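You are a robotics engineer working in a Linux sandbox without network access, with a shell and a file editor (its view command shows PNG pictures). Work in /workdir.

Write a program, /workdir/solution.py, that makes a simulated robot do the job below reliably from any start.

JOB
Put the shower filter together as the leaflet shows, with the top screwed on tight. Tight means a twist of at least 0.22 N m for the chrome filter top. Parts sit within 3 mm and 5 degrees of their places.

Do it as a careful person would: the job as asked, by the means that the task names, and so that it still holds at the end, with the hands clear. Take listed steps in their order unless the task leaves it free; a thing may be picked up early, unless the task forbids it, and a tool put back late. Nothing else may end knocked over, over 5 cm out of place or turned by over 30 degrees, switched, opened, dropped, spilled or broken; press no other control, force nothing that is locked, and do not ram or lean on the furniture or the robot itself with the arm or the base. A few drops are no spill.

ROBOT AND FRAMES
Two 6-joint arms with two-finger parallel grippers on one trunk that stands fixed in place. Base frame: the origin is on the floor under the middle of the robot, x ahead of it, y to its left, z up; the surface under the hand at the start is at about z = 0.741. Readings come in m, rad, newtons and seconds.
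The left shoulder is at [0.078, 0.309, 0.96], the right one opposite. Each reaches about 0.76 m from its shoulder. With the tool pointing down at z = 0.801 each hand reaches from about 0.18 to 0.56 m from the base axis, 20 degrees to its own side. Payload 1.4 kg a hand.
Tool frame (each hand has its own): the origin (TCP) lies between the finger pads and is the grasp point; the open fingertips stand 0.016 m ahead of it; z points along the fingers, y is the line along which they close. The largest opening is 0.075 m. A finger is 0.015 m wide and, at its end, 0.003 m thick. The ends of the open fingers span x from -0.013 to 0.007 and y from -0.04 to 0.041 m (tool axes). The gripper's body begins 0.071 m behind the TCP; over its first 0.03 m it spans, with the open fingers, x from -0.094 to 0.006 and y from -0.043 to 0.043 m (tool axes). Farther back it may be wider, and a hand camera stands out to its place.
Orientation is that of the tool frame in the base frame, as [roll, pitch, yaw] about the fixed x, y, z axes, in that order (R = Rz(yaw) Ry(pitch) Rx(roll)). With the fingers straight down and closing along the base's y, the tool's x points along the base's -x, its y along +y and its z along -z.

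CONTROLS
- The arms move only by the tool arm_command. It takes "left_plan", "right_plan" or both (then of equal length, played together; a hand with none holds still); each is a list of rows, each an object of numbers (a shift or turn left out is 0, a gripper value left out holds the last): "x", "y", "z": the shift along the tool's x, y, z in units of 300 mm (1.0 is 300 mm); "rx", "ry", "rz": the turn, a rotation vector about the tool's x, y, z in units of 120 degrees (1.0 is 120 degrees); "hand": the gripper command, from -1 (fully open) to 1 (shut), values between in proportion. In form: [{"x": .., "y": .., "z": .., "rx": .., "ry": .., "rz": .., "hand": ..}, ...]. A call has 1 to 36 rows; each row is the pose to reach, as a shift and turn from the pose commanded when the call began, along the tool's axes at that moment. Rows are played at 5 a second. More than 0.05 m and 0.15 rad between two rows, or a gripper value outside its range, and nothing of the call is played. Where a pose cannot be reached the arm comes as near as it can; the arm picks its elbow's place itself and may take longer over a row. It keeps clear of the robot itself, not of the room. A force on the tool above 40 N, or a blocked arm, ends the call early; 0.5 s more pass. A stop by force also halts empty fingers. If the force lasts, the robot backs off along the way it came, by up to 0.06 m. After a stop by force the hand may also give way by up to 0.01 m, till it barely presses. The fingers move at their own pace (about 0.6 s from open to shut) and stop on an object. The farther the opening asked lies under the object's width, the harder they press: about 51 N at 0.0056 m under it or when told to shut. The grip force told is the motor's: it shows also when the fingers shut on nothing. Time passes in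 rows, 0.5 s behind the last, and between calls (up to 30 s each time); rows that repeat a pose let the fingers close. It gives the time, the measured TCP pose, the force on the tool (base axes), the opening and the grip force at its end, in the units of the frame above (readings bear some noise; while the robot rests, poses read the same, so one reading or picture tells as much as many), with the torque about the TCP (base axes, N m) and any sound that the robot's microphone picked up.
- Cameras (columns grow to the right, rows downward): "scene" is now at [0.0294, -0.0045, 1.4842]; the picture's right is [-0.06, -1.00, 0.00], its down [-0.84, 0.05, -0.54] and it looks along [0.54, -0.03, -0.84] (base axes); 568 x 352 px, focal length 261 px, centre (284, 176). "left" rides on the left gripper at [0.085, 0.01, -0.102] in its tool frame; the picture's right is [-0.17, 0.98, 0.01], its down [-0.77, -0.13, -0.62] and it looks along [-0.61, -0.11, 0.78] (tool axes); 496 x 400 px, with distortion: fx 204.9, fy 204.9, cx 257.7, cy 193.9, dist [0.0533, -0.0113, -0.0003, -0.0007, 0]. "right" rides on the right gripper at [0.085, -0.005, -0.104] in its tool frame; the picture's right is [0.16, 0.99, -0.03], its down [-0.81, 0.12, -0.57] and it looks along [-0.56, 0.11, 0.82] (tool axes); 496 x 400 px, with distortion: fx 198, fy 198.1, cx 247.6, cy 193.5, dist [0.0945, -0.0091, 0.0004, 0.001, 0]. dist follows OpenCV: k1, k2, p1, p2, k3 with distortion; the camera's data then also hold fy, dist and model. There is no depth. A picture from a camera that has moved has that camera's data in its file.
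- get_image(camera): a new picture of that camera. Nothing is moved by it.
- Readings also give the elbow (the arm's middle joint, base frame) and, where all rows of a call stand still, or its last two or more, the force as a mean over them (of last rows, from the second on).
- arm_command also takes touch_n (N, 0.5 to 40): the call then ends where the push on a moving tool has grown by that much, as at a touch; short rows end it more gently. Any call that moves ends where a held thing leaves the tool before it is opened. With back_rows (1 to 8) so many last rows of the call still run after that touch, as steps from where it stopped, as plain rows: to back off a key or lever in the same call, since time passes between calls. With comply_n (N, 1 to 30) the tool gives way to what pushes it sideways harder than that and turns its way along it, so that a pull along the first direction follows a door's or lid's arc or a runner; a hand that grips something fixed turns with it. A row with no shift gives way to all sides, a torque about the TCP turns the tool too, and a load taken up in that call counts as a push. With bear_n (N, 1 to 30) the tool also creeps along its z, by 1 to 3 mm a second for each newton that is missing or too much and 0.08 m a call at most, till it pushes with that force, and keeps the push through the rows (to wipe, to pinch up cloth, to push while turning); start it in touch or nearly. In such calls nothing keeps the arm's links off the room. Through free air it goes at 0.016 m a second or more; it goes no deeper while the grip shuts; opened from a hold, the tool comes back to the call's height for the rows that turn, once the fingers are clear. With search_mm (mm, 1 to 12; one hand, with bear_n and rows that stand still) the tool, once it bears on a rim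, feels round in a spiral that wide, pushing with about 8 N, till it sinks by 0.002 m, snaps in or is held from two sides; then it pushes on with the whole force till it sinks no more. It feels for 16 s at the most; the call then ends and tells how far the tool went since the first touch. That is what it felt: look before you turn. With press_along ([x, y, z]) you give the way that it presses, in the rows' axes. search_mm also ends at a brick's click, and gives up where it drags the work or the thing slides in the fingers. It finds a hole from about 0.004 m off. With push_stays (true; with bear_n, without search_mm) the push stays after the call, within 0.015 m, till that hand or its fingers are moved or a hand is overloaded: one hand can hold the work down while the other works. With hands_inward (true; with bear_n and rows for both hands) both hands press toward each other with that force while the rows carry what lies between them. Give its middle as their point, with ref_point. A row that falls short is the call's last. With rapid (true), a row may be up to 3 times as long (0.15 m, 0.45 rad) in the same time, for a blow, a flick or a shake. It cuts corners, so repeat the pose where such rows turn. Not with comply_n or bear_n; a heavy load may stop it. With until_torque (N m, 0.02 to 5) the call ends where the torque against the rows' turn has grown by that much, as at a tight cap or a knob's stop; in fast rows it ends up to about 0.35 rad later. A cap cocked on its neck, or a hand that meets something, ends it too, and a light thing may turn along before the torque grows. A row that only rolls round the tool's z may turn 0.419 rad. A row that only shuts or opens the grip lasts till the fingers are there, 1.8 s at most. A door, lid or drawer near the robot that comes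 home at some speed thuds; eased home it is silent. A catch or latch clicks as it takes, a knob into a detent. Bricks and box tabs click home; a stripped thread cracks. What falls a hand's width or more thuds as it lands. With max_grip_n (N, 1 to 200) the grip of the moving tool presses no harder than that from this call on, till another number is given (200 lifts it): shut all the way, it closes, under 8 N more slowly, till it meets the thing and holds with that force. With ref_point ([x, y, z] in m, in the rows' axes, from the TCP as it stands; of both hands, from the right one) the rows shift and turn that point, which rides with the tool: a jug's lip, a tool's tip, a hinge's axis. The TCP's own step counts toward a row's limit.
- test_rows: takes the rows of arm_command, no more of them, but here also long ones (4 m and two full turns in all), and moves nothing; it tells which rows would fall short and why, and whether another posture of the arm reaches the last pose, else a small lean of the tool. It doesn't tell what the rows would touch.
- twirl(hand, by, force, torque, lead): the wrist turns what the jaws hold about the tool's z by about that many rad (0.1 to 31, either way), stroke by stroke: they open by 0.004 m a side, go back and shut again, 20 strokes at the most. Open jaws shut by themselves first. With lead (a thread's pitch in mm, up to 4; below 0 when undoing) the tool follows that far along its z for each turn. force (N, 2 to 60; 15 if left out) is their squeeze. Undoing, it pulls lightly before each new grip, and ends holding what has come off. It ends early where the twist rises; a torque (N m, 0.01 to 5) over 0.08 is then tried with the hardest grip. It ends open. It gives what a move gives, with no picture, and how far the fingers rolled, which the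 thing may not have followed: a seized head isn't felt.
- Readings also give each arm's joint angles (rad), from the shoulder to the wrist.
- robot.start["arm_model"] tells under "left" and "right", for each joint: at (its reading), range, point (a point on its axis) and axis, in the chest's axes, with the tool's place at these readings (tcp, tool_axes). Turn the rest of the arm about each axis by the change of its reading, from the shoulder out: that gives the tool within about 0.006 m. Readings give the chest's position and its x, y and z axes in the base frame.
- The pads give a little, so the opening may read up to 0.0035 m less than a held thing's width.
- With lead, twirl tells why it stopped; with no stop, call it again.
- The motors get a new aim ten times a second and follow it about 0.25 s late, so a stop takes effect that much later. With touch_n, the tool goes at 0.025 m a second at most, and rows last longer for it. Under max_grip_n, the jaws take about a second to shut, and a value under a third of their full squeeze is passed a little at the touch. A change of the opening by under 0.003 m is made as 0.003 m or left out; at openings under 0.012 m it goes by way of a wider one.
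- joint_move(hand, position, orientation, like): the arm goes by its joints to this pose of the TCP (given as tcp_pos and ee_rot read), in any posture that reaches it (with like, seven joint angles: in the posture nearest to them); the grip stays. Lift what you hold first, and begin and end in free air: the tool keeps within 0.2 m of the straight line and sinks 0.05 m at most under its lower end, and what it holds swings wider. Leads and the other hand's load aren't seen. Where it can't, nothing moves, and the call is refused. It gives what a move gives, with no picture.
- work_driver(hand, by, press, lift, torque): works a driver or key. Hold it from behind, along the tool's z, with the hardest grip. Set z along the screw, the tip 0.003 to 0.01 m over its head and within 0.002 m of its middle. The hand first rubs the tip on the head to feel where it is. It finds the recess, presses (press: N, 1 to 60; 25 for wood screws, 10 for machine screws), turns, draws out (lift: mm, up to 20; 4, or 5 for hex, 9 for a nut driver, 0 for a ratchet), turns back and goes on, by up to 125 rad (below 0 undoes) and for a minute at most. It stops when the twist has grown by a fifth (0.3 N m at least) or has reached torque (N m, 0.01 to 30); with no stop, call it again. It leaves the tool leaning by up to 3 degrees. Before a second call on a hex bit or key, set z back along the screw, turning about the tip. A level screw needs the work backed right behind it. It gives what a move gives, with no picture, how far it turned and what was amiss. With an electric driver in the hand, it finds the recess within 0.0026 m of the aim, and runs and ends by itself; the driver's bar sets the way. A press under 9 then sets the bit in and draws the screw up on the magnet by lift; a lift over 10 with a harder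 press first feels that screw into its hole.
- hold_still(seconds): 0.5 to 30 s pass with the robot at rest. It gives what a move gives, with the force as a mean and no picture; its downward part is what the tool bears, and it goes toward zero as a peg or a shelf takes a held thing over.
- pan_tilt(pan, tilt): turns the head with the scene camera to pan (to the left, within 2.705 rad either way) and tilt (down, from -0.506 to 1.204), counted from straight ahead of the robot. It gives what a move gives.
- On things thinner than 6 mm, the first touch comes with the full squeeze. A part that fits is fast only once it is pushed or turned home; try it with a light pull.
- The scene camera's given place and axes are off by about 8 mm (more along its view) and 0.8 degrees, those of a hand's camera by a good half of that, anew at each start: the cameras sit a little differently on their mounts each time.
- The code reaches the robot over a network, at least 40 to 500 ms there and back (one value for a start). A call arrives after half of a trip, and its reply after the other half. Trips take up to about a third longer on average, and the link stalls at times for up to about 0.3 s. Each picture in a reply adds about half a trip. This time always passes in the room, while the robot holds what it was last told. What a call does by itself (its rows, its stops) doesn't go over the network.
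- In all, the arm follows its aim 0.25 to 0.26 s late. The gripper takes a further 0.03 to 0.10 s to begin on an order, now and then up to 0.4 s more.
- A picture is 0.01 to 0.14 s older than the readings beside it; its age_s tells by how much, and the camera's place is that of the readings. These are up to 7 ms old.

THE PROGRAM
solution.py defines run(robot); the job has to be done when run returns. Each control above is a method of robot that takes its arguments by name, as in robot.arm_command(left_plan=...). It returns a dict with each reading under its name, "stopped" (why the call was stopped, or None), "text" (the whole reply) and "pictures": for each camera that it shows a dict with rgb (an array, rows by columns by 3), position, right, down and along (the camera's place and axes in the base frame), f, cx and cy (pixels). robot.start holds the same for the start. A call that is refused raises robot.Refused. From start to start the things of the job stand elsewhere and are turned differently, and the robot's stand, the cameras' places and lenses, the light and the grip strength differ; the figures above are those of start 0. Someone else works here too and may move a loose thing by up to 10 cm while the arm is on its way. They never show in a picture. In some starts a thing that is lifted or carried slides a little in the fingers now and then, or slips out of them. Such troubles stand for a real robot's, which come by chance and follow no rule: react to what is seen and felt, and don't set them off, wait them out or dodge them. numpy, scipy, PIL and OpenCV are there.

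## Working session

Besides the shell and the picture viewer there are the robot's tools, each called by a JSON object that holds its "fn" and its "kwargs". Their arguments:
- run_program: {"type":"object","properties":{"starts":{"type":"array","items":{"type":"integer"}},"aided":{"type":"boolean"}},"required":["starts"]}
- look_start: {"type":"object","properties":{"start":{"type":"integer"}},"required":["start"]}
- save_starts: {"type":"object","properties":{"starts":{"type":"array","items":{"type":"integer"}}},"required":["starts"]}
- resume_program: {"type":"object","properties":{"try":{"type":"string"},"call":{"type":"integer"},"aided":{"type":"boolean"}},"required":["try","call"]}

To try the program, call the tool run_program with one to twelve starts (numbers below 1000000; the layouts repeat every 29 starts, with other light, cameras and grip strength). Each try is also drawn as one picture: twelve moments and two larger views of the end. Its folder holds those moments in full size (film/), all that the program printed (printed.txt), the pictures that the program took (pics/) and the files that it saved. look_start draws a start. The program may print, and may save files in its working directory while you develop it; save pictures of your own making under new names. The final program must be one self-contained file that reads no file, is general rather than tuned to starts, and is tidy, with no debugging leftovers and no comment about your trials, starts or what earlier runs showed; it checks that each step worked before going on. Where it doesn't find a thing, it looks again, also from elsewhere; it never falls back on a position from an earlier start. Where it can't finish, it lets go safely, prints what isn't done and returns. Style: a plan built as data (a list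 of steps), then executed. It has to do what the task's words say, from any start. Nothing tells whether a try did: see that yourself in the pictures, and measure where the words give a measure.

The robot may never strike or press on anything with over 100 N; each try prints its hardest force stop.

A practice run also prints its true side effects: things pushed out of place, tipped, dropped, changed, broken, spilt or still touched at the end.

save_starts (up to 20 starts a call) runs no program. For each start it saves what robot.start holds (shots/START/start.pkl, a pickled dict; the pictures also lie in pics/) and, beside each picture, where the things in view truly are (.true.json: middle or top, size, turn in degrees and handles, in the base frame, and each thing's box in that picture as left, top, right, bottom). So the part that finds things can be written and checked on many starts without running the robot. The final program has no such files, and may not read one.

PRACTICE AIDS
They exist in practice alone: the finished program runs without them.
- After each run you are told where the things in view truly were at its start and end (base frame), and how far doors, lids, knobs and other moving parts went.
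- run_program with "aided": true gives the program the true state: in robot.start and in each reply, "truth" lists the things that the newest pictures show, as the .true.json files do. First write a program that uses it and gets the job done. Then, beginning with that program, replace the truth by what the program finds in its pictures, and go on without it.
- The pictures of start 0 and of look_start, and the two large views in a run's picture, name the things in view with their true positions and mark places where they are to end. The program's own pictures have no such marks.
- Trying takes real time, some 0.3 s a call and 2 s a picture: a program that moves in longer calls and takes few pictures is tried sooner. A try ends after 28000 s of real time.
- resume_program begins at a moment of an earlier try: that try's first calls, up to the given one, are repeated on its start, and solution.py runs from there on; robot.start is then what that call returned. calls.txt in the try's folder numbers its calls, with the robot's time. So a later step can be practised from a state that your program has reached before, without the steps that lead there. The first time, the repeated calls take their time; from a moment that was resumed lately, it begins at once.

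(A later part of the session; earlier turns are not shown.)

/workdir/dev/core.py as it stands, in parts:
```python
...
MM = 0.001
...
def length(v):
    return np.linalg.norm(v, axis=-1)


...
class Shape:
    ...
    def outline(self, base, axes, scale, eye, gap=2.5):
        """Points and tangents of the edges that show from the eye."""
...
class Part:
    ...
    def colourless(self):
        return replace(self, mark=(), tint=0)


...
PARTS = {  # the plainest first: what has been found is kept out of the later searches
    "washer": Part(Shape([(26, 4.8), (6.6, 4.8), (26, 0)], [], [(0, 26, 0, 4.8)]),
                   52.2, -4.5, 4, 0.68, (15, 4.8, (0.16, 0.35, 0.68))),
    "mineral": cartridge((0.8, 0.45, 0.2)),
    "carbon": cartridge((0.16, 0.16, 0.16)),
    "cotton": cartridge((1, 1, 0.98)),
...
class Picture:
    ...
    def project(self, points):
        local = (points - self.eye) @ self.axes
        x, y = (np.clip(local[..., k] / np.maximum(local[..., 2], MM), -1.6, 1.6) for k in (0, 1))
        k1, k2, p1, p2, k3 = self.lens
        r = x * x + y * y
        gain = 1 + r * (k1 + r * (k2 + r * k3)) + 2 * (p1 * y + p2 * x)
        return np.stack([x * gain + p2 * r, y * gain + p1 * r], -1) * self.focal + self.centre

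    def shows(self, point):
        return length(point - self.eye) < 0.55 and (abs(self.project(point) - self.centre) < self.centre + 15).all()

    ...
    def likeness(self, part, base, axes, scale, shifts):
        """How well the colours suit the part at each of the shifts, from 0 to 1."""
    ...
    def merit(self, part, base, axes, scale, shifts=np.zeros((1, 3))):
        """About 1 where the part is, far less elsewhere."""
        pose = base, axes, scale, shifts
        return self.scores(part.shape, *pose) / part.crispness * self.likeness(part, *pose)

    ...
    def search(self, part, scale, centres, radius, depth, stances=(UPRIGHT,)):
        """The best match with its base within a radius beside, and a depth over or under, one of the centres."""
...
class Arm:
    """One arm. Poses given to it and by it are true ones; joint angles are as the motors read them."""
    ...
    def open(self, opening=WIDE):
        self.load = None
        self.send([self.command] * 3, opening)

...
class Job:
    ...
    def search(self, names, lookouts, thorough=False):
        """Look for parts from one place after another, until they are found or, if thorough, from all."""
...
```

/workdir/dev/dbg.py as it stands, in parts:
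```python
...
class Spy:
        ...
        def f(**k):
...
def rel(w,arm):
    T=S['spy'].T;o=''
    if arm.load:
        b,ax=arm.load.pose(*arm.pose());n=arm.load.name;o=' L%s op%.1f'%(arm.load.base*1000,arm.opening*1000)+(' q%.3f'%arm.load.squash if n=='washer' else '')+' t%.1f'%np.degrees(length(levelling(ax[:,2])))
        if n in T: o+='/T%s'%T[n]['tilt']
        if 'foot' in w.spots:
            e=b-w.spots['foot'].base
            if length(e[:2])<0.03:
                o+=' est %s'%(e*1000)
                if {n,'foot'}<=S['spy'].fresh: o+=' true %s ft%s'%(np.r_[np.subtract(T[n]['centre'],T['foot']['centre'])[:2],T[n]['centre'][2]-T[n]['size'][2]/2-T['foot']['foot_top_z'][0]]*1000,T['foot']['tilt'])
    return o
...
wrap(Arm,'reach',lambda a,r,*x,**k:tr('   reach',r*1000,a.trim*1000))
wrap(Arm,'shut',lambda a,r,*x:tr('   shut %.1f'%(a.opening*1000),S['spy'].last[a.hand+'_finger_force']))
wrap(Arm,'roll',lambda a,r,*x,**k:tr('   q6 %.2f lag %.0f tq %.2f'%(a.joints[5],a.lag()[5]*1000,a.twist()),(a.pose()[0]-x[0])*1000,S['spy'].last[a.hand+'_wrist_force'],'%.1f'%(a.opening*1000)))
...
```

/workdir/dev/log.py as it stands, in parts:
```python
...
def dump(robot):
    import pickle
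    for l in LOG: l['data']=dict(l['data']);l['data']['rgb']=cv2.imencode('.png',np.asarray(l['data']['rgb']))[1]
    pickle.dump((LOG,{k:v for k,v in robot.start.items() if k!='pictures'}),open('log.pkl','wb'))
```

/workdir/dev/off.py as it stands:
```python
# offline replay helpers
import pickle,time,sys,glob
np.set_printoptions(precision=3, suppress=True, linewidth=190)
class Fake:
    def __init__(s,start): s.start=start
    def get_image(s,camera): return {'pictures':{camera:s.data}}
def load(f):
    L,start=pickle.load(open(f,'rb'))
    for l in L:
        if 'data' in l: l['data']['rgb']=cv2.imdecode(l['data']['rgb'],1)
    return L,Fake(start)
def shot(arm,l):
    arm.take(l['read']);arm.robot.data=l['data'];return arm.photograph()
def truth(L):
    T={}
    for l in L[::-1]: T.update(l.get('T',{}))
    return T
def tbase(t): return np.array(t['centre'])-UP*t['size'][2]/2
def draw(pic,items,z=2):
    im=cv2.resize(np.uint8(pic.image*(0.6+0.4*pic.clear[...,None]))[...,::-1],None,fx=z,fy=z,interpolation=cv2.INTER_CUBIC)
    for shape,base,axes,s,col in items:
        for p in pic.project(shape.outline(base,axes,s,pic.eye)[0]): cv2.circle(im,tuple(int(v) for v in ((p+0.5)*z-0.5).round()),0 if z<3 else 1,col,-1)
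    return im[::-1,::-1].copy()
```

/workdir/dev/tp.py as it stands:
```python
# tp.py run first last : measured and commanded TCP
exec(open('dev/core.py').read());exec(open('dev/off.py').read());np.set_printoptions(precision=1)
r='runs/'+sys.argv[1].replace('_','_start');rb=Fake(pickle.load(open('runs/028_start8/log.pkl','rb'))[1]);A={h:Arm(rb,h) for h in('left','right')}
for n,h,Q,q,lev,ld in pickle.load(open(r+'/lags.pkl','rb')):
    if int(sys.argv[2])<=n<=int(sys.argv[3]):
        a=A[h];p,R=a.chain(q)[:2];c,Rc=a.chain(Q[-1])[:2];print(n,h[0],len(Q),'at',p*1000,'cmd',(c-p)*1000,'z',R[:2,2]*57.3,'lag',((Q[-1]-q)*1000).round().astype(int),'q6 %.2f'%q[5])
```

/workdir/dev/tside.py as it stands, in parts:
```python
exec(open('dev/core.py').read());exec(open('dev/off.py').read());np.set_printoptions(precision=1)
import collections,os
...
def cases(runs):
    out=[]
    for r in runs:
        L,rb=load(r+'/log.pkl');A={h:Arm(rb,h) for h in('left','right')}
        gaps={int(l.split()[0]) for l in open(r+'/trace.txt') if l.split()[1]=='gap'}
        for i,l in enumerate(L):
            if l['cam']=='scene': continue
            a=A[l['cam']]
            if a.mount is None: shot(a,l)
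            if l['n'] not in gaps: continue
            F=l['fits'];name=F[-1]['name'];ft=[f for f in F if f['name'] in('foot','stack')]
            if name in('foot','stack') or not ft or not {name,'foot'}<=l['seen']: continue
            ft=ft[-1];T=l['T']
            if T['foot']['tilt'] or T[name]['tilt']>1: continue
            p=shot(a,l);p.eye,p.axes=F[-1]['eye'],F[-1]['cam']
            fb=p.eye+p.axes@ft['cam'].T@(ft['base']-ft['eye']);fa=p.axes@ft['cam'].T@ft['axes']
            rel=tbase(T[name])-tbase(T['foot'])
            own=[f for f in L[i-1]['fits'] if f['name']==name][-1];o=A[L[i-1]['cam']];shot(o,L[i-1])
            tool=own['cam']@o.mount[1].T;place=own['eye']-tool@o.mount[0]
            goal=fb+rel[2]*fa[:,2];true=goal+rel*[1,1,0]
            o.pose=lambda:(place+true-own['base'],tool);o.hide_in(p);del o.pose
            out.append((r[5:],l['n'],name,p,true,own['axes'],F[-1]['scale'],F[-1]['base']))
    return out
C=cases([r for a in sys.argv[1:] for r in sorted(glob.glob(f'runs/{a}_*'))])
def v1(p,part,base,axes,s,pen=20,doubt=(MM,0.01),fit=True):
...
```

{"fn": "run_program", "kwargs": {"starts": [10,11,12,13,14,15,16,17], "aided": true}}

```text
start 10: the program ran to its end; ended at 332 s after 172 calls; force stops 0; side effects: none; picture: runs/037_start10/film.png
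truly, at the start (base frame, m): chrome filter foot middle [0.419, -0.071, 0.784], turned 100.0 degrees; blue sealing washer middle [0.464, -0.215, 0.75], turned -117.0 degrees; mineral cartridge middle [0.493, 0.111, 0.75], turned -119.0 degrees; cotton cartridge middle [0.46, 0.163, 0.75], turned 111.0 degrees; carbon cartridge middle [0.558, 0.204, 0.75], turned 104.0 degrees; clear filter shell middle [0.546, -0.258, 0.772], turned 127.0 degrees; chrome filter top middle [0.476, -0.317, 0.758], turned -80.0 degrees; green filter tray middle [0.49, -0.267, 0.741], turned -102.0 degrees
truly, at the end (base frame, m): chrome filter foot middle [0.328, -0.001, 0.784], turned 119.0 degrees; blue sealing washer middle [0.328, -0.002, 0.755], turned -88.0 degrees; mineral cartridge middle [0.329, -0.002, 0.767], turned -133.0 degrees; cotton cartridge middle [0.46, 0.163, 0.75], turned 111.0 degrees; carbon cartridge middle [0.558, 0.204, 0.75], turned 104.0 degrees; clear filter shell middle [0.546, -0.258, 0.772], turned 127.0 degrees; chrome filter top middle [0.476, -0.317, 0.758], turned -80.0 degrees; green filter tray middle [0.49, -0.267, 0.741], turned -102.0 degrees; blue cartridge tray middle [0.516, 0.138, 0.741], turned -83.0 degrees
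put on the first cartridge: the mineral slipped out of the fingers
put on the first cartridge: a pose is out of reach
put on the first cartridge: a pose is out of reach
put on the first cartridge: a pose is out of reach
put on the first cartridge: a pose is out of reach
take the hands away: a pose is out of reach
take the hands away: a pose is out of reach
take the hands away: a pose is out of reach
take the hands away: a pose is out of reach
take the hands away: a pose is out of reach
Not done: put on the first cartridge; put on the second cartridge; put on the third cartridge; put on the shell; put on the top; run the top down its thread; tighten the top; stand the filter on the table; take the hands away

start 11: the program ran to its end; ended at 898 s after 491 calls; force stops 0; side effects: none; picture: runs/037_start11/film.png
truly, at the start (base frame, m): chrome filter foot middle [0.515, -0.092, 0.798], turned 48.0 degrees; blue sealing washer middle [0.547, -0.25, 0.761], turned -56.0 degrees; mineral cartridge middle [0.564, 0.169, 0.762], turned 81.0 degrees; cotton cartridge middle [0.604, 0.125, 0.762], turned 160.0 degrees; carbon cartridge middle [0.527, 0.078, 0.762], turned 165.0 degrees; clear filter shell middle [0.612, -0.228, 0.785], turned -143.0 degrees; chrome filter top middle [0.565, -0.326, 0.77], turned -142.0 degrees
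truly, at the end (base frame, m): chrome filter foot middle [0.325, -0.002, 0.798], turned 56.0 degrees; blue sealing washer middle [0.325, -0.002, 0.767], turned -13.0 degrees; cotton cartridge middle [0.325, -0.002, 0.803], turned 125.0 degrees; carbon cartridge middle [0.325, -0.001, 0.825], turned 145.0 degrees; clear filter shell middle [0.325, -0.001, 0.804], turned -103.0 degrees; chrome filter top middle [0.39, -0.289, 0.768], turned -162.0 degrees; green filter tray middle [0.601, -0.283, 0.752], turned -76.0 degrees
find the parts: the top is nowhere to be seen
stand the foot where both hands reach it: the foot is no longer where it was
put on the top: the top slipped out of the fingers
put on the top: the top is nowhere to be seen
put on the top: the top is nowhere to be seen
put on the top: the top is nowhere to be seen
put on the top: the top is nowhere to be seen
Not done: put on the top; run the top down its thread; tighten the top; stand the filter on the table; take the hands away

start 12: the program ran to its end; ended at 801 s after 596 calls; force stops 0; side effects: filter top was turned back after it was tightened; picture: runs/037_start12/film.png
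truly, at the start (base frame, m): chrome filter foot middle [0.51, 0.035, 0.786], turned 110.0 degrees; blue sealing washer middle [0.527, -0.143, 0.751], turned -73.0 degrees; cotton cartridge middle [0.513, 0.218, 0.752], turned -150.0 degrees; carbon cartridge middle [0.459, 0.12, 0.752], turned -132.0 degrees; mineral cartridge middle [0.539, 0.146, 0.752], turned -174.0 degrees; clear filter shell middle [0.635, -0.147, 0.774], turned 174.0 degrees; chrome filter top middle [0.62, -0.22, 0.76], turned -2.0 degrees; blue cartridge tray middle [0.485, 0.181, 0.742], turned -75.0 degrees
truly, at the end (base frame, m): chrome filter foot middle [0.339, 0.002, 0.786], turned 164.0 degrees; cotton cartridge middle [0.339, 0.001, 0.77], turned -116.0 degrees; carbon cartridge middle [0.339, 0.001, 0.79], turned -100.0 degrees; mineral cartridge middle [0.339, 0.001, 0.811], turned -137.0 degrees; clear filter shell middle [0.339, 0.001, 0.792], turned -159.0 degrees; chrome filter top middle [0.339, 0.002, 0.839], turned -177.0 degrees; blue cartridge tray middle [0.485, 0.181, 0.742], turned -75.0 degrees; green filter tray middle [0.579, -0.189, 0.742], turned -84.0 degrees
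put on the second cartridge: the carbon is no longer where it was
put on the second cartridge: the carbon is no longer where it was
put on the shell: the shell is no longer where it was
The filter is together and its top is tight.

start 13: the program ran to its end; ended at 313 s after 168 calls; force stops 0; side effects: none; picture: runs/037_start13/film.png
truly, at the start (base frame, m): chrome filter foot middle [0.514, -0.082, 0.795], turned -1.0 degrees; blue sealing washer middle [0.481, -0.175, 0.757], turned -103.0 degrees; carbon cartridge middle [0.646, 0.271, 0.758], turned 71.0 degrees; mineral cartridge middle [0.551, 0.263, 0.758], turned 91.0 degrees; cotton cartridge middle [0.545, 0.203, 0.758], turned -111.0 degrees; clear filter shell middle [0.546, -0.194, 0.781], turned -35.0 degrees; chrome filter top middle [0.436, -0.247, 0.766], turned -54.0 degrees; green filter tray middle [0.5, -0.227, 0.747], turned -110.0 degrees
truly, at the end (base frame, m): chrome filter foot middle [0.318, -0.006, 0.795], turned 23.0 degrees; blue sealing washer middle [0.317, -0.005, 0.763], turned -14.0 degrees; carbon cartridge middle [0.645, 0.268, 0.758], turned 72.0 degrees; mineral cartridge middle [0.551, 0.26, 0.758], turned 90.0 degrees; cotton cartridge middle [0.543, 0.201, 0.758], turned -112.0 degrees; clear filter shell middle [0.546, -0.194, 0.781], turned -35.0 degrees; chrome filter top middle [0.436, -0.247, 0.766], turned -54.0 degrees; green filter tray middle [0.5, -0.227, 0.747], turned -110.0 degrees
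put on the first cartridge: the left fingers didn't get the hold they should
put on the first cartridge: the left fingers didn't get the hold they should
put on the first cartridge: the left fingers didn't get the hold they should
put on the first cartridge: the left fingers didn't get the hold they should
put on the first cartridge: the left fingers didn't get the hold they should
Not done: put on the first cartridge; put on the second cartridge; put on the third cartridge; put on the shell; put on the top; run the top down its thread; tighten the top; stand the filter on the table; take the hands away

start 14: the program ran to its end; ended at 843 s after 497 calls; force stops 0; side effects: none; picture: runs/037_start14/film.png
truly, at the start (base frame, m): chrome filter foot middle [0.468, 0.13, 0.794], turned 70.0 degrees; blue sealing washer middle [0.491, -0.076, 0.757], turned -97.0 degrees; mineral cartridge middle [0.527, 0.288, 0.758], turned -156.0 degrees; cotton cartridge middle [0.604, 0.301, 0.758], turned -62.0 degrees; carbon cartridge middle [0.494, 0.238, 0.758], turned 72.0 degrees; clear filter shell middle [0.578, -0.077, 0.781], turned -161.0 degrees; chrome filter top middle [0.546, -0.166, 0.766], turned 148.0 degrees; green filter tray middle [0.526, -0.127, 0.748], turned -102.0 degrees
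truly, at the end (base frame, m): chrome filter foot middle [0.327, 0.004, 0.794], turned -130.0 degrees; mineral cartridge middle [0.327, 0.004, 0.777], turned -1.0 degrees; cotton cartridge middle [0.327, 0.004, 0.799], turned 75.0 degrees; carbon cartridge middle [0.327, 0.004, 0.821], turned -141.0 degrees; clear filter shell middle [0.327, 0.004, 0.8], turned 47.0 degrees; chrome filter top middle [0.327, 0.004, 0.847], turned 112.0 degrees; blue cartridge tray middle [0.55, 0.262, 0.748], turned -96.0 degrees; green filter tray middle [0.526, -0.127, 0.748], turned -102.0 degrees
put in the washer: the washer slipped out of the fingers
put on the first cartridge: the mineral slipped out of the fingers
The filter is together and its top is tight.

start 15: the program ran to its end; ended at 791 s after 500 calls; force stops 0; side effects: none; picture: runs/037_start15/film.png
truly, at the start (base frame, m): chrome filter foot middle [0.456, -0.062, 0.79], turned 87.0 degrees; blue sealing washer middle [0.47, -0.205, 0.753], turned -109.0 degrees; cotton cartridge middle [0.534, 0.207, 0.754], turned 121.0 degrees; carbon cartridge middle [0.468, 0.112, 0.754], turned 112.0 degrees; mineral cartridge middle [0.564, 0.125, 0.754], turned 136.0 degrees; clear filter shell middle [0.551, -0.221, 0.777], turned -55.0 degrees; chrome filter top middle [0.504, -0.283, 0.762], turned 77.0 degrees; green filter tray middle [0.517, -0.251, 0.744], turned -89.0 degrees
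truly, at the end (base frame, m): chrome filter foot middle [0.324, 0.005, 0.79], turned -20.0 degrees; cotton cartridge middle [0.324, 0.005, 0.773], turned -42.0 degrees; carbon cartridge middle [0.324, 0.004, 0.794], turned -38.0 degrees; mineral cartridge middle [0.325, 0.005, 0.816], turned -19.0 degrees; clear filter shell middle [0.324, 0.004, 0.796], turned -153.0 degrees; chrome filter top middle [0.324, 0.005, 0.842], turned 110.0 degrees; green filter tray middle [0.517, -0.251, 0.744], turned -89.0 degrees; blue cartridge tray middle [0.535, 0.154, 0.744], turned -111.0 degrees
The filter is together and its top is tight.

start 16: the program ran to its end; ended at 548 s after 260 calls; force stops 0; side effects: none; picture: runs/037_start16/film.png
truly, at the start (base frame, m): chrome filter foot middle [0.536, 0.006, 0.795], turned 2.0 degrees; blue sealing washer middle [0.504, -0.176, 0.759], turned 111.0 degrees; cotton cartridge middle [0.461, 0.162, 0.76], turned -16.0 degrees; carbon cartridge middle [0.476, 0.247, 0.76], turned -145.0 degrees; mineral cartridge middle [0.564, 0.204, 0.76], turned 97.0 degrees; clear filter shell middle [0.587, -0.164, 0.782], turned -55.0 degrees; chrome filter top middle [0.522, -0.263, 0.768], turned -174.0 degrees; blue cartridge tray middle [0.505, 0.19, 0.749], turned -94.0 degrees; green filter tray middle [0.563, -0.216, 0.749], turned -79.0 degrees
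truly, at the end (base frame, m): chrome filter foot middle [0.323, 0.005, 0.795], turned -21.0 degrees; blue sealing washer middle [0.323, 0.005, 0.765], turned 145.0 degrees; cotton cartridge middle [0.323, 0.005, 0.778], turned -45.0 degrees; carbon cartridge middle [0.324, 0.005, 0.8], turned 175.0 degrees; mineral cartridge middle [0.323, 0.005, 0.821], turned 59.0 degrees; clear filter shell middle [0.605, -0.26, 0.782], turned -54.0 degrees; chrome filter top middle [0.522, -0.263, 0.768], turned -174.0 degrees; blue cartridge tray middle [0.505, 0.19, 0.749], turned -94.0 degrees; green filter tray middle [0.563, -0.216, 0.749], turned -79.0 degrees
put on the shell: the shell is no longer where it was
put on the shell: the shell is no longer where it was
put on the shell: the shell is no longer where it was
put on the shell: the shell is no longer where it was
put on the shell: the shell is no longer where it was
Not done: put on the shell; put on the top; run the top down its thread; tighten the top; stand the filter on the table; take the hands away

start 17: the program ran to its end; ended at 827 s after 491 calls; force stops 0; side effects: none; picture: runs/037_start17/film.png
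truly, at the start (base frame, m): chrome filter foot middle [0.449, -0.021, 0.794], turned -126.0 degrees; blue sealing washer middle [0.423, -0.157, 0.758], turned -113.0 degrees; carbon cartridge middle [0.552, 0.161, 0.759], turned -156.0 degrees; mineral cartridge middle [0.581, 0.21, 0.759], turned 142.0 degrees; cotton cartridge middle [0.523, 0.257, 0.759], turned -62.0 degrees; clear filter shell middle [0.497, -0.164, 0.781], turned -85.0 degrees; chrome filter top middle [0.481, -0.247, 0.766], turned -103.0 degrees; green filter tray middle [0.463, -0.21, 0.749], turned -99.0 degrees
truly, at the end (base frame, m): chrome filter foot middle [0.331, -0.003, 0.794], turned 85.0 degrees; carbon cartridge middle [0.331, -0.003, 0.777], turned -35.0 degrees; mineral cartridge middle [0.331, -0.004, 0.798], turned -57.0 degrees; cotton cartridge middle [0.331, -0.004, 0.819], turned 90.0 degrees; clear filter shell middle [0.331, -0.003, 0.799], turned 146.0 degrees; chrome filter top middle [0.331, -0.003, 0.845], turned -50.0 degrees; green filter tray middle [0.463, -0.21, 0.749], turned -99.0 degrees; blue cartridge tray middle [0.544, 0.184, 0.749], turned -113.0 degrees
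The filter is together and its top is tight.
```

```bash
cd /workdir; export OMP_NUM_THREADS=1 OPENBLAS_NUM_THREADS=1 && grep -B8 -A12 "slipped" runs/037_start10/trace.txt | cut -c1-260; python3 dev/tp.py 037_10 120 140; echo; sed -n '/STEP tighten/,$p' runs/037_start12/trace.txt | cut -c1-140 | grep -v reach | awk 'NR<26 || /wrench|hold|STEP|level/' ; grep -E "stroked|level top" runs/037_start12/trace.txt
```

```text
94 look l min109 s0.936
96 reach [-1.2 -0. -0.7] [0.3 -2.7 -3.6]
97 look l min105 s0.936
99 reach [-3.8 1.9 -4.6] [-2.9 -1. -7.5]
100 reach [-1.1 0.8 -0.4] [-3.9 -0.3 -7.9]
101 look l min99 s0.936
104 shut 41.4 15.0
105 > stopped in row 7 (left hand): the held thing left the tool; the commanded pose is now the measured one
105 SETBACK the mineral slipped out of the fingers min[165. 112. 6.] t0 y-119.0
105 recover
107 inspect foot
109 look l sta79 s0.935
109 level mineral None seat 24.8 min[162. 115. 6.] t0 y-119.0 foo[328. -1. 734.] t0 y119.0
109 pick mineral
111 look l min101 s0.936
113 look l min109 s0.936
115 reach [-2.8 0.6 -0.5] [-0. -2.5 -3.1]
116 look l min102 s0.936
118 reach [-5.2 2.2 -5.6] [-4.5 -0.6 -7.9]
119 reach [0.5 0.3 1.2] [-4. -0.4 -6.9]
120 look l min90 s0.936
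121 l 5 at [483.3 114.7 760.7] cmd [-3.8 -0.2 -5. ] z [ 16.5 -12.4] lag [ 2 10  2  3 -3  3] q6 -0.18
122 l 2 at [483.3 114.7 760.7] cmd [-3.8 -0.2 -5. ] z [ 16.5 -12.4] lag [ 2 10  2  3 -3  3] q6 -0.18
123 l 2 at [483.3 114.7 760.7] cmd [-3.8 -0.2 -5. ] z [ 16.5 -12.4] lag [ 2 10  2  3 -3  3] q6 -0.18
124 l 7 at [483.4 115.4 780.7] cmd [ 4.8 -2.8 10.6] z [ 16.5 -12.4] lag [  1 -18 -12   8   0  -1] q6 -0.18
126 l 16 at [322.1   3.1 868.8] cmd [-0.7 -1.6  1.9] z [ 12.2 -15.3] lag [ 5 -7  3 -5  5  7] q6 0.00
127 r 17 at [ 213.3 -113.2  873.1] cmd [5.8 0.9 3.7] z [13.4 17.1] lag [-21  14 -27  16 -10 -12] q6 -0.04
130 l 7 at [324.2   2.6 859.7] cmd [-1.9 -0.4 -5.2] z [ 12.9 -16. ] lag [ 5 12  4 -6  5 11] q6 -0.00
133 l 8 at [322.5   2.1 858.7] cmd [-1.5 -0.4 -5.2] z [ 12.8 -16. ] lag [  4  10   7 -11   3   8] q6 0.00
136 l 5 at [322.3   1.4 845.2] cmd [-1.2  0.2 -5.2] z [ 12.7 -15.9] lag [  3   9  10 -15   5   8] q6 0.01
139 l 4 at [321.9   1.5 832.8] cmd [-0.8 -0.6 -4.1] z [ 12.6 -15.7] lag [  3   6  10 -18   3   8] q6 0.01
140 l 4 at [322.2   1.2 822.4] cmd [-0.7 -0.5 -4.2] z [ 12.5 -15.6] lag [  2   5  14 -23   3   7] q6 0.01

428 STEP tighten the top clock 613 real 1036
430 look r sta102 s0.959
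433 look r sta106 s0.960
438 shut 56.5 51.2
439 rise [-3.9 -3.9 7.2]
441 look r sta78 sta100 s0.960 L[4.8 1.9 100.6] op56.5 t36.0/T35
442 hold_cup
451 shut 57.7 54.9
451 wrench
452 q6 -1.40 lag 16 tq 0.09 [-1.7 -0.7 -1.5] [-3.5, -0.9, -1.9] 56.5
453 q6 -1.31 lag 10 tq 0.06 [-2.2 -0.8 -2.3] [-0.4, -1.4, -2.8] 56.5
454 q6 -1.23 lag 15 tq 0.08 [-1.7 -0.5 -2.] [0.9, 0.6, -2.1] 56.5
455 q6 -1.15 lag 14 tq 0.05 [-1.8 -0.6 -2.3] [-0.1, -0.6, -1.7] 56.5
456 q6 -1.06 lag 16 tq 0.04 [-1.5 0. -2.7] [-2.0, 0.2, -2.1] 56.5
457 q6 -0.98 lag 20 tq 0.05 [-0.9 0.2 -2.8] [-2.8, 1.1, -2.1] 56.5
458 q6 -0.89 lag 16 tq 0.11 [-1. 0.4 -2.8] [-3.0, -0.5, -2.2] 56.5
459 q6 -0.82 lag 16 tq 0.05 [-0.7 0.5 -2.8] [-2.0, 0.5, -3.6] 56.5
460 q6 -0.74 lag 16 tq 0.09 [-0.4 0.4 -2.8] [-3.1, 0.3, -3.7] 56.5
461 q6 -0.66 lag 17 tq 0.07 [-0.1 0.2 -2.8] [0.0, 1.9, -4.3] 56.5
462 q6 -0.58 lag 16 tq 0.10 [-0.2 -0.2 -3.1] [-3.0, 1.1, -4.7] 56.5
463 q6 -0.51 lag 19 tq 0.05 [0. -0.9 -3.7] [-1.5, 1.1, -3.8] 56.5
464 q6 -0.42 lag 16 tq 0.02 [0.1 -0.8 -4.1] [-1.2, 0.5, -3.7] 56.5
465 q6 -0.34 lag 15 tq 0.05 [0.1 -1.2 -4.1] [-2.8, 0.1, -3.9] 56.5
466 q6 -0.26 lag 16 tq 0.04 [0.2 -2. -4.] [-1.8, 0.0, -3.9] 56.5
467 q6 -0.17 lag 14 tq 0.03 [0.6 -2. -4.3] [-1.4, 1.6, -2.8] 56.5
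497 hold_cup
507 wrench
549 hold_cup
559 wrench
583 STEP stand the filter on the table clock 777 real 2127
595 level top 87.5 seat 92.0 top[0. 0. 86.] t0 y-177.0 foo[339. 2. 735.] t0 y164.0
595 STEP take the hands away clock 796 real 2207
361 level top 91.0 seat 92.0 top[0. 0. 89.] t0 y40.0 foo[336. 1. 735.] t0 y92.0
383 stroked True top[0. 0. 89.] t0 y40.0 foo[336. 1. 735.] t0 y92.0
406 stroked True top[0. 0. 88.] t0 y-133.0 foo[335. 0. 735.] t0 y89.0
426 stroked False top[0. 0. 87.] t0 y57.0 foo[335. -1. 735.] t0 y87.0
428 level top 88.0 seat 92.0 top[0. 0. 87.] t0 y-93.0 foo[335. -2. 735.] t0 y85.0
595 level top 87.5 seat 92.0 top[0. 0. 86.] t0 y-177.0 foo[339. 2. 735.] t0 y164.0
```

```bash
cd /workdir && export OMP_NUM_THREADS=1 OPENBLAS_NUM_THREADS=1 && grep -m3 -B3 "  > .*reach" runs/037_start10/trace.txt | cut -c1-260; python3 dev/tp.py 037_10 141 150; awk '$1>=407 && $1<=426 || $1>=490 && $1<=497|| $1>=574 && $1<=590' runs/037_start12/trace.txt | cut -c1-130; tail -1 runs/037_start12/trace.txt | cut -c150-
```

```text
141 l 4 at [322.    0.9 811.1] cmd [-0.1 -0.2 -4.1] z [ 12.5 -15.6] lag [  1   5  12 -23   2   6] q6 0.01
142 l 4 at [322.3   1.1 800.1] cmd [ 0.1 -0.3 -4.2] z [ 12.5 -15.6] lag [  0   7  11 -23   2   4] q6 0.01
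143 l 4 at [322.3   0.8 788.8] cmd [ 0.5 -0.1 -4.2] z [ 12.5 -15.6] lag [ -1   7  10 -23   1   3] q6 0.01
144 l 4 at [322.8   0.8 779. ] cmd [ 0.5 -0.  -5.6] z [ 12.7 -15.8] lag [ -1  14   5 -20   1   3] q6 0.01
145 l 2 at [323.1   1.  779.4] cmd [-0.3 -0.2 -0.4] z [ 12.9 -15.9] lag [ 1  3 -3  3  0 -1] q6 0.01
146 l 3 at [322.7   0.7 779.3] cmd [ 0.1  0.1 -0.3] z [ 12.7 -15.8] lag [ 0  1  0 -1  0  0] q6 0.01
148 l 2 at [322.7   0.7 779.3] cmd [0. 0. 0.] z [ 12.7 -15.8] lag [0 0 0 0 0 0] q6 0.01
149 l 3 at [322.7   0.7 779.3] cmd [0. 0. 0.] z [ 12.7 -15.8] lag [0 0 0 0 0 0] q6 0.01
408 look r sta109 s0.959
410 reach [-0.2 -1.2 0.9] [-2.9 -0.5 -5.4]
411 look r sta105 s0.959
412 reach [0.4 -0.7 -1.] [-2.6 -1.2 -6.3]
413 reach [1. -0.1 0.2] [-1.7 -1.2 -6.1]
416 shut 56.5 51.9
417 q6 -0.99 lag 27 tq 0.08 [-0. 0.2 -3.1] [1.4, 1.3, 18.8] 56.5
418 q6 -0.65 lag 28 tq 0.04 [1.6 0.6 -3.2] [1.8, -0.2, 17.8] 56.5
419 q6 -0.30 lag 24 tq 0.05 [2.7 1.1 -3.1] [1.9, 1.0, 19.3] 56.5
420 q6 0.03 lag 24 tq 0.04 [5.2 -0.3 -3.3] [1.6, -1.7, 18.4] 56.5
421 q6 0.38 lag 16 tq 0.10 [6.6 -2. -3.4] [3.1, 1.6, 20.1] 56.5
422 q6 0.72 lag 13 tq 0.07 [7.5 -4. -4.2] [3.2, 0.7, 20.3] 56.5
423 q6 1.07 lag 9 tq 0.07 [6.4 -7.1 -4.3] [2.0, 2.2, 20.2] 56.5
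426 rise [0.4 -0.5 20.6]
426 stroked False top[0. 0. 87.] t0 y57.0 foo[335. -1. 735.] t0 y87.0
426 inspect foot
490 q6 1.62 lag 23 tq 0.07 [-0.3 -1.9 -8.6] [0.2, 1.6, -3.3] 56.5
491 q6 1.72 lag 16 tq 0.04 [-0.6 -1.9 -8.8] [1.3, 1.3, -3.0] 56.5
492 q6 1.81 lag 17 tq 0.09 [-0.7 -2. -9.1] [-0.2, 1.0, -2.2] 56.5
497 q6 -1.19 lag -14 tq -0.06 [-5.7 -2.2 0.3] [0.2, -0.5, 0.8] 56.5
497 hold_cup
574 q6 0.13 lag 60 tq 0.42 [1.8 -1.4 -1.] [-2.9, -1.2, 0.2] 56.5
575 q6 0.16 lag 63 tq 0.47 [1.7 -1.4 -1.] [-1.5, -1.9, -1.3] 56.5
576 q6 0.18 lag 61 tq 0.46 [1.9 -1.1 -0.9] [-2.1, 0.8, 0.9] 56.5
577 q6 0.20 lag 61 tq 0.45 [2. -1.3 -1.1] [-3.0, -1.4, -0.6] 56.5
578 q6 0.21 lag 70 tq 0.55 [2. -1.2 -1.] [-3.5, -0.1, -0.3] 56.5
579 q6 0.22 lag 71 tq 0.53 [2. -1.4 -1.2] [-3.5, -1.1, 0.1] 56.5
583 STEP stand the filter on the table clock 777 real 2127
585 q6 0.04 lag -13 tq -0.09 [-0.7 0.6 -0.3] [1.2, 0.1, 1.5] 56.3
585 stand
587 look r sta104 s0.960 L[4.4 1.3 100.5] op56.3 t0.6/T1
588 reach [-0.5 -0.4 7.7] [-0.4 -0.3 2.6]
0. 86.] t0 y-177.0 she[0. -1. 24.] t0 y-159.0 scale 0.960 true 0.981 real 2210 cpu 79
```

```bash
cd /workdir; export OMP_NUM_THREADS=1 OPENBLAS_NUM_THREADS=1 && grep -m2 "> .*reach" runs/037_start10/trace.txt | cut -c1-260; awk '$1>=559 && $1<=579 && $2=="q6" {printf "%s/%s/%s ",$3,$5,$7}' runs/037_start12/trace.txt; for s in 14 15 17; do echo; echo == $s; sed -n '/STEP tighten/,/STEP stand the fil/p' runs/037_start$s/trace.txt | awk '$2=="q6" {printf "%s/%s/%s ",$3,$5,$7}'; echo; grep -E "stroked|level top" runs/037_start$s/trace.txt | tail -3;  tail -1 runs/037_start$s/trace.txt | grep -o "scale.*"; done; grep -rl "turned back" runs/*/ 2>/dev/null | head; ls runs/037_start12
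```

```text
147 > right hand out of reach, approached as far as the arm can: row 5 (row 5: the arm would meet the robot's body; short by 0.015 m and 0.07 rad)
150 > right hand out of reach, approached as far as the arm can: row 2 (row 2: the arm would meet the robot's body; short by 0.024 m and 0.105 rad)
-0.84/23/0.07 -0.76/24/0.05 -0.67/22/0.05 -0.59/22/0.07 -0.51/23/0.05 -0.43/20/0.07 -0.35/18/0.03 -0.28/25/0.07 -0.19/22/0.11 -0.12/22/0.02 -0.03/16/0.06 0.04/19/0.03 0.09/49/0.37 0.12/57/0.48 0.13/60/0.42 0.16/63/0.47 0.18/61/0.46 0.20/61/0.45 0.21/70/0.55 0.22/71/0.53 
== 14
-1.51/50/0.41 -1.49/53/0.44 -1.47/61/0.48 -1.46/72/0.58 -1.45/70/0.63 
450 stroked False top[0. 0. 88.] t0 y-122.0 foo[320. -1. 741.] t0 y-8.0
452 level top 86.0 seat 92.0 top[0. 0. 88.] t0 y-162.0 foo[318. -15. 741.] t0 y-49.0
496 level top 86.0 seat 92.0 top[0. 0. 88.] t0 y112.0 foo[327. 4. 741.] t0 y-130.0
scale 1.009 true 1.019 real 1690 cpu 64

== 15
-1.47/45/0.51 -1.46/49/0.43 -1.44/59/0.46 -1.42/64/0.53 -1.41/61/0.52 
452 stroked False top[0. 0. 87.] t0 y5.0 foo[317. -1. 738.] t0 y96.0
454 level top 86.0 seat 92.0 top[0. 0. 86.] t0 y-165.0 foo[318. -7. 738.] t0 y60.0
499 level top 86.0 seat 92.0 top[0. 0. 86.] t0 y110.0 foo[324. 5. 738.] t0 y-20.0
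scale 0.987 true 1.000 real 1760 cpu 68

== 17
-1.46/43/0.33 -1.42/53/0.47 -1.40/51/0.40 -1.35/36/0.36 -1.33/52/0.50 -1.32/53/0.51 -1.31/59/0.64 
440 stroked False top[0. 0. 85.] t0 y163.0 foo[330. -2. 742.] t0 y-117.0
442 level top 86.5 seat 92.0 top[0. 0. 85.] t0 y37.0 foo[315. -6. 742.] t0 y166.0
490 level top 86.5 seat 92.0 top[0. 0. 85.] t0 y-50.0 foo[331. -3. 742.] t0 y85.0
scale 0.961 true 0.981 real 1650 cpu 69
calls.txt
film
film.png
lags.pkl
log.pkl
pics
printed.txt
solution.py
states.pkl
trace.txt
```

```bash
cd /workdir && export OMP_NUM_THREADS=1 OPENBLAS_NUM_THREADS=1 && sed -n '/STEP put on the first/,$p' runs/037_start13/trace.txt | cut -c1-130 | head -24; tail -1 runs/037_start13/trace.txt | grep -o "scale.*"; echo; sed -n '/STEP put on the shell/,$p' runs/037_start16/trace.txt | cut -c1-130 | head -30; echo; sed -n '/STEP find/,/STEP stand/p' runs/037_start11/trace.txt | grep -o "top[0-9]*" | tr '\n' ' '; sed -n '/STEP put on the top/,$p' runs/037_start11/trace.txt | cut -c1-150 | head -19;  tail -1 runs/037_start11/trace.txt | grep -o "top.*"
```

```text
97 STEP put on the first cartridge clock 178 real 222
97 pick carbon
100 look l car94 s1.030
101 reach [-1.2 -2.8 -2.3] [-1. -2.4 -6.]
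102 look l car84 s1.030
104 reach [-0.7 0.3 -1.9] [-1.6 -2.1 -7.6]
107 reach [1.3 -0.3 2.4] [-1.6 -2.4 -6.2]
108 look l car74 s1.030
111 shut 49.7 11.5
111 SETBACK the left fingers didn't get the hold they should
111 recover
113 pick carbon
115 look l car91 s1.030
116 reach [-0.8 -1.4 -1.] [-0.7 -1.2 -4.8]
117 look l car86 s1.030
119 reach [-0.8 -0.5 -4.5] [-1.4 -1.6 -8.6]
122 reach [1.6 -0.3 4.2] [-0.8 -2.6 -2.9]
123 look l car73 s1.030
126 shut 49.4 17.3
126 SETBACK the left fingers didn't get the hold they should
126 recover
128 pick carbon
130 look l car96 s1.030
131 reach [-0.6 -1.9 -1.7] [-0.5 -1.6 -5.4]
scale 1.030 true 1.048 real 370 cpu 34

222 STEP put on the shell clock 444 real 506
222 pick shell
225 MOVED shell [0.587, -0.164, 0.782] [0.605, -0.26, 0.782] t 0
225 look r she6 she91 s0.998
225 SETBACK the shell is no longer where it was she[282. -265. 6.] t0 y-54.0
225 recover
227 pick shell
229 look r she49 she45 s0.998
229 SETBACK the shell is no longer where it was she[282. -265. 6.] t0 y-54.0
229 recover
231 inspect foot
233 look r sta93 s0.998
233 level shell None seat 24.8 she[282. -265. 6.] t0 y-54.0 foo[323. 5. 743.] t0 y-21.0
233 pick shell
235 look r she31 s0.998
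237 look r she57 s0.998
239 look r she94 s0.999
241 look r she54 she75 s0.999
241 SETBACK the shell is no longer where it was she[282. -265. 6.] t0 y-54.0
241 recover
243 pick shell
245 look r she44 she42 s0.999
245 SETBACK the shell is no longer where it was she[282. -265. 6.] t0 y-54.0
245 recover
247 inspect foot
249 look r sta93 s0.999
249 level shell None seat 24.8 she[282. -265. 6.] t0 y-54.0 foo[323. 5. 743.] t0 y-21.0
249 pick shell
251 look r she28 s0.999
253 look r she60 s0.999

top9 top12 top7 top19 top73 top11 top36 top64 top65 top10 top59 top21 top4 top21 top23 top1 top20 top16 top74 top36 top top top84 top47 top42 top76 353 STEP put on the top clock 571 real 707
353 pick top
355 look r top103 s1.016
357 reach [-0.7 0.1 0.3] [-0.1 -2.8 -4.1]
358 look r top103 s1.016
360 reach [-2.7 0.6 -5.1] [-2.4 -2.3 -8.5]
361 reach [-1.1 0.3 -0.7] [-3.4 -2. -9.1]
362 look r top97 s1.016
365 shut 60.0 22.4
366 rise [-2.5 -0.6 14.5]
367 look r top88 s1.016 L[3.6 0.5 19.3] op60.0 t0.3/T0
368 > heard: thud
368 > stopped in row 10 (right hand): the held thing left the tool; the commanded pose is now the measured one
368 SETBACK the top slipped out of the fingers top[236. -325. 19.] t0 y-142.0
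368 recover
370 inspect foot
372 look r sta86 s1.016
372 level top None seat 92.0 top[65. -287. -13.] t128 y-162.0 foo[325. -2. 745.] t0 y56.0
372 pick top
top[65. -287. -13.] t128 y-162.0 she[0. 1. 25.] t0 y-103.0 scale 1.015 true 1.029 real 1002 cpu 172
```

```bash
cd /workdir && export OMP_NUM_THREADS=1 OPENBLAS_NUM_THREADS=1 && python3 dev/tp.py 037_11 366 369; sed -n '/STEP find/,/STEP stand/p' runs/037_start11/trace.txt | grep -E "top(73|64|65|59|74)" | cut -c1-60; python3 dev/show.py c=4 s=380 037_13 102 108 108:car 123:car 037_16 225 229 229:she 241:she
```

```text
366 r 7 at [ 557.7 -329.3  783.1] cmd [ 7.5  0.3 17. ] z [19.5  0. ] lag [  2 -29 -12   6   1   0] q6 -0.03
369 r 2 at [ 493.6 -240.8  890.2] cmd [-0.   0.5  0.1] z [18.3  4.8] lag [ 1  0 -1  1  0 -1] q6 -0.08
19 look r was102 top73 she109 s1.017
25 look r top64 s1.016
27 look r top65 s1.016
31 look r top59 s1.017
49 look r top74 s1.015
```

View /workdir/view/a.png

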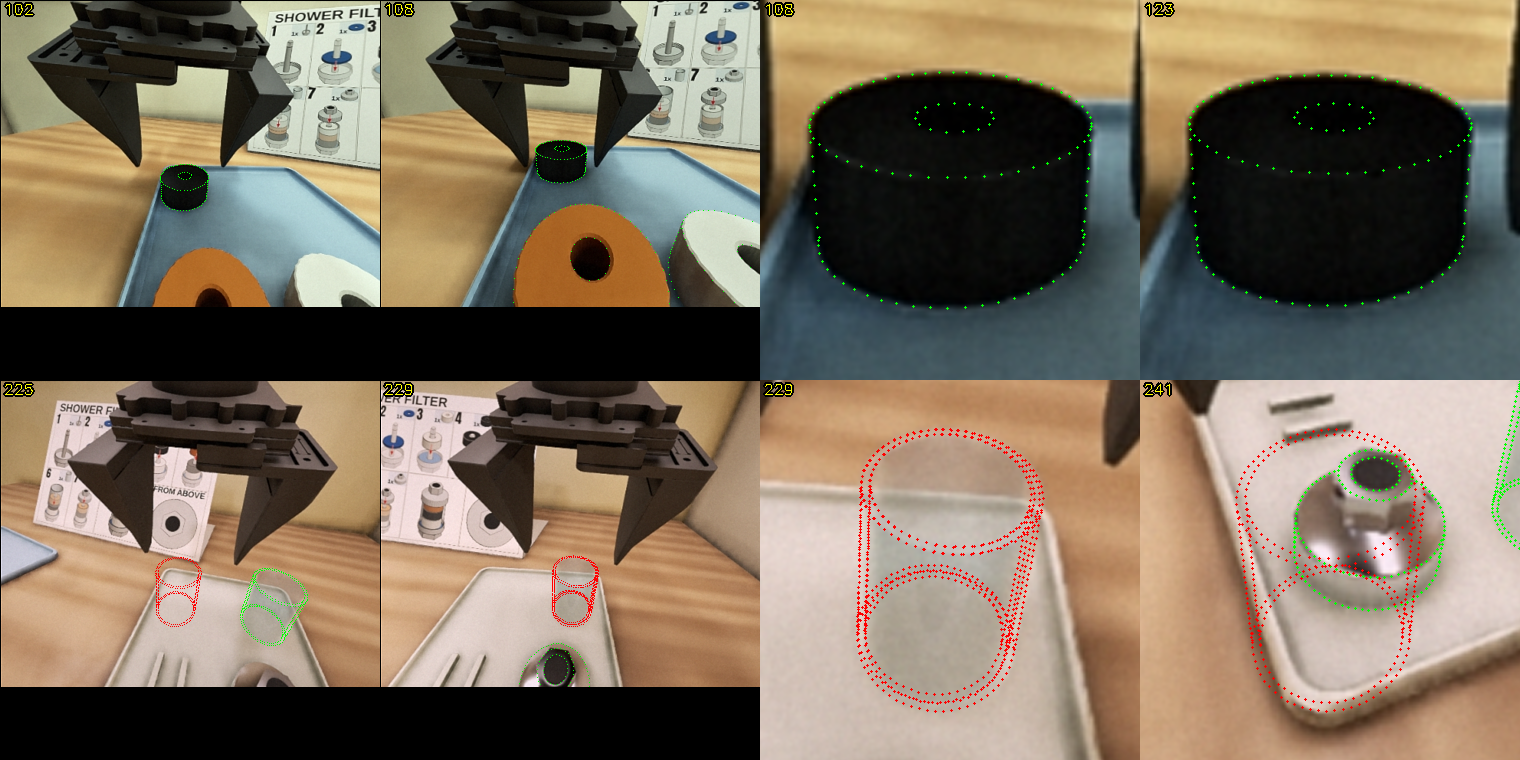

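```bash
cd /workdir && export OMP_NUM_THREADS=1 OPENBLAS_NUM_THREADS=1 && grep -h -B3 "slipped" runs/037_start14/trace.txt | cut -c1-120; cat > dev/tdet.py <<'E'
# collect pictures with standing parts and their locally fitted poses -> /tmp/det.pkl
exec(open('dev/core.py').read());exec(open('dev/off.py').read())
out=[]
for r in [r for a in sys.argv[1:] for r in sorted(glob.glob(f'runs/{a}_*'))]:
    L,rb=load(r+'/log.pkl');A={h:Arm(rb,h) for h in('left','right')};k=0
    s=[f['scale'] for l in L for f in l.get('fits',[]) if f['name']!='washer'][-1];T0=truth(L)
    for l in L:
        if l['cam']=='scene': continue
        a=A[l['cam']]
        if a.mount is None: shot(a,l)
        F=l.get('fits')
        if not F or l['read'][l['cam']+'_finger_force']>2: continue
        p=shot(a,l);p.eye,p.axes=F[-1]['eye'],F[-1]['cam']
        if p.eye[0]<0.2 or k>26: continue
        T={**T0,**l['T']};items={}
        for n,part in PARTS.items():
            if n not in T or T[n]['tilt'] or 'foot' not in T or T[n]['centre'][0]<0.35: continue
            b=tbase(T[n])
            if not p.shows(b): continue
            m=p.search(part.colourless(),s,[b],12*MM,8*MM);items[n]=m
        if items: k+=1;out.append((r[5:].replace('start',''),l['n'],{**l['data'],'rgb':cv2.imencode('.png',l['data']['rgb'])[1]},p.eye,p.axes,p.white,np.packbits(p.clear>0),s,items,T['foot']['foot_top_z'][0]))
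pickle.dump([(*o[:8],{n:(m.base,m.axes,m.shown) for n,m in o[8].items()},o[9]) for o in out],open('/tmp/det.pkl','wb'));print(len(out))
E
python3 dev/tdet.py 021 027 028 037
cat > dev/tdet2.py <<'E'
exec(open('dev/core.py').read());exec(open('dev/off.py').read());np.set_printoptions(precision=2)
import collections
def pics():
    for r,n,d,eye,axes,white,clear,s,items,table in pickle.load(open('/tmp/det.pkl','rb')):
        p=Picture({**d,'rgb':cv2.imdecode(d['rgb'],1)});p.eye,p.axes,p.white=eye,axes,white;p.clear=np.unpackbits(clear).reshape(p.clear.shape).astype(np.float32)
        yield r,n,p,s,items,table
if __name__=='__main__' and sys.argv[0].endswith('tdet2.py'):
  D=collections.defaultdict(list)
  for r,n,p,s,items,table in pics():
    for name,(b,ax,shown) in items.items():
        if shown>0.9 and length(b-p.eye)<0.36:
            part=PARTS[name];D[name].append((p.merit(part.colourless(),b,ax,s)[0],p.likeness(part,b,ax,s,np.zeros((1,3)))[0],r,n))
  for name,v in D.items():
    a=np.array([x[:2] for x in v]);q=[2,10,25,50,90];print(name,len(v),'edge',np.percentile(a[:,0],q),'col',np.percentile(a[:,1],q),'both',np.percentile(a.prod(1),q))
    print('   ',' '.join('%s:%d(%d,%d)'%(x[2],x[3],x[0]*100,x[1]*100) for x in sorted(v,key=lambda x:x[0]*x[1])[:9]))
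E
python3 dev/tdet2.py
```

```text
74 gap was87 was87 foo117 foo91 was53 see [0.1 0.9 109.8] L[-0.3 0.5 10.9] op51.7 q0.973 t0.7/T1 est [0.7 0.7 110.9] tru
77 gap was90 foo110 foo91 was52 see [1.1 -0.5 110.1] L[-0.4 0.5 10.9] op51.7 q0.973 t0.6/T1 est [1.5 -0.5 110.7] true [1
78 > stopped in row 8 (right hand): the held thing left the tool; the commanded pose is now the measured one
78 SETBACK the washer slipped out of the fingers was[1. 0. 109.] t1 y-79.0
--
99 rise [-5.6 4. 15.3]
100 look l min95 s1.006 L[4.2 0.6 22.4] op43.9 t0.6/T1
101 > stopped in row 5 (left hand): the held thing left the tool; the commanded pose is now the measured one
101 SETBACK the mineral slipped out of the fingers min[196. 286. 20.] t1 y-157.0Traceback (most recent call last):
  File "/workdir/dev/tdet.py", line 6, in <module>
    s=[f['scale'] for l in L for f in l.get('fits',[]) if f['name']!='washer'][-1];T0=truth(L)
      ~~~~~~~~~~~~~~~~~~~~~~~~~~~~~~~~~~~~~~~~~~~~~~~~~~~~~~~~~~~~~~~~~~~~~~~~^^^^
IndexError: list index out of range
Traceback (most recent call last):
  File "/workdir/dev/tdet2.py", line 9, in <module>
    for r,n,p,s,items,table in pics():
                               ~~~~^^
  File "/workdir/dev/tdet2.py", line 4, in pics
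    for r,n,d,eye,axes,white,clear,s,items,table in pickle.load(open('/tmp/det.pkl','rb')):
                                                                ~~~~^^^^^^^^^^^^^^^^^^^^^
FileNotFoundError: [Errno 2] No such file or directory: '/tmp/det.pkl'
```

```bash
cd /workdir && export OMP_NUM_THREADS=1 OPENBLAS_NUM_THREADS=1 && python3 dev/tdet.py 025 027 028 037 && python3 dev/tdet2.py
```

```text
471
mineral 88 edge [0.81 0.9  0.98 1.05 1.09] col [0.61 0.91 0.99 1.   1.  ] both [0.52 0.83 0.96 1.03 1.09]
    028_8:128(100,4) 028_8:132(97,45) 027_3:135(56,98) 025_7:124(85,65) 025_7:120(93,67) 028_2:148(79,81) 027_4:95(81,83) 037_15:186(93,81) 028_8:88(105,76)
carbon 107 edge [0.62 0.74 0.87 0.99 1.08] col [0.81 0.96 0.99 1.   1.  ] both [0.53 0.69 0.87 0.99 1.07]
    028_2:34(49,84) 025_7:92(62,82) 028_9:152(72,72) 028_5:191(67,80) 037_13:123(73,80) 037_13:108(74,80) 028_2:101(63,97) 027_3:98(62,99) 028_8:94(68,95)
foot 88 edge [0.89 0.96 1.02 1.09 1.17] col [1. 1. 1. 1. 1.] both [0.89 0.96 1.02 1.09 1.17]
    025_6:12(67,100) 028_2:21(86,100) 037_16:34(89,100) 028_8:21(90,100) 025_7:31(92,100) 027_1:12(93,100) 037_12:12(94,100) 037_10:21(94,100) 027_3:21(96,100)
washer 124 edge [0.83 0.9  0.97 1.01 1.07] col [0.81 0.96 1.   1.   1.  ] both [0.77 0.88 0.95 0.99 1.06]
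    037_10:56(71,76) 037_16:21(108,64) 027_1:59(84,89) 025_6:56(81,96) 027_4:57(81,99) 037_10:52(84,99) 025_7:59(85,99) 027_0:56(85,99) 037_12:37(85,99)
top 52 edge [0.02 0.87 0.96 1.03 1.22] col [0.   0.59 0.94 0.99 1.  ] both [0.   0.61 0.91 1.   1.12]
    037_15:47(0,0) 037_15:92(0,0) 028_2:19(127,0) 037_11:23(98,36) 037_11:59(101,41) 037_11:31(99,59) 028_5:27(75,99) 028_8:23(133,59) 037_16:50(82,99)
shell 29 edge [0.66 0.84 0.93 1.01 1.29] col [0.5  0.76 0.82 0.88 0.99] both [0.45 0.59 0.81 0.93 1.16]
    025_6:27(84,49) 037_16:52(57,81) 028_2:23(100,49) 037_16:50(72,85) 028_8:203(83,76) 037_13:30(98,72) 025_6:52(87,86) 037_11:51(97,82) 025_6:49(91,93)
cotton 103 edge [0.67 0.73 0.82 0.91 0.98] col [0.91 1.   1.   1.   1.  ] both [0.59 0.73 0.81 0.91 0.98]
    028_2:34(34,39) 027_3:91(55,99) 025_7:154(72,81) 027_4:133(71,90) 028_2:191(66,99) 028_2:187(67,99) 025_7:150(68,99) 028_8:163(68,99) 037_17:199(68,99)
```

```bash
cd /workdir && export OMP_NUM_THREADS=1 OPENBLAS_NUM_THREADS=1 && cat > dev/tcrop.py <<'E'
exec(open('dev/tdet2.py').read())
want={tuple(a.split(':')[:2]):a.split(':')[2] for a in sys.argv[1:]};ims=[]
for r,n,p,s,items,table in pics():
    if (r,str(n)) in want:
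        name=want[r,str(n)];b,ax,_=items[name];px=p.project(PARTS[name].shape.outline(b,ax,s,p.eye)[0]);c=(px.max(0)+px.min(0))/2;k=-250/((px.max(0)-px.min(0)).max()*1.4)
        ims.append(cv2.warpAffine(np.uint8(p.image)[...,::-1],np.array([[k,0,125-k*c[0]],[0,k,125-k*c[1]]]),(250,250),flags=cv2.INTER_CUBIC))
cv2.imwrite('view/a.png',np.hstack(ims))
E
python3 dev/tcrop.py 028_2:19:top 037_11:23:top 037_11:59:top 028_2:23:shell 025_6:27:shell 037_16:52:shell; cp view/a.png view/b.png; python3 dev/show.py c=3 s=400 037_16 239 239:top 037_11 378
```

```text
(no output)
```

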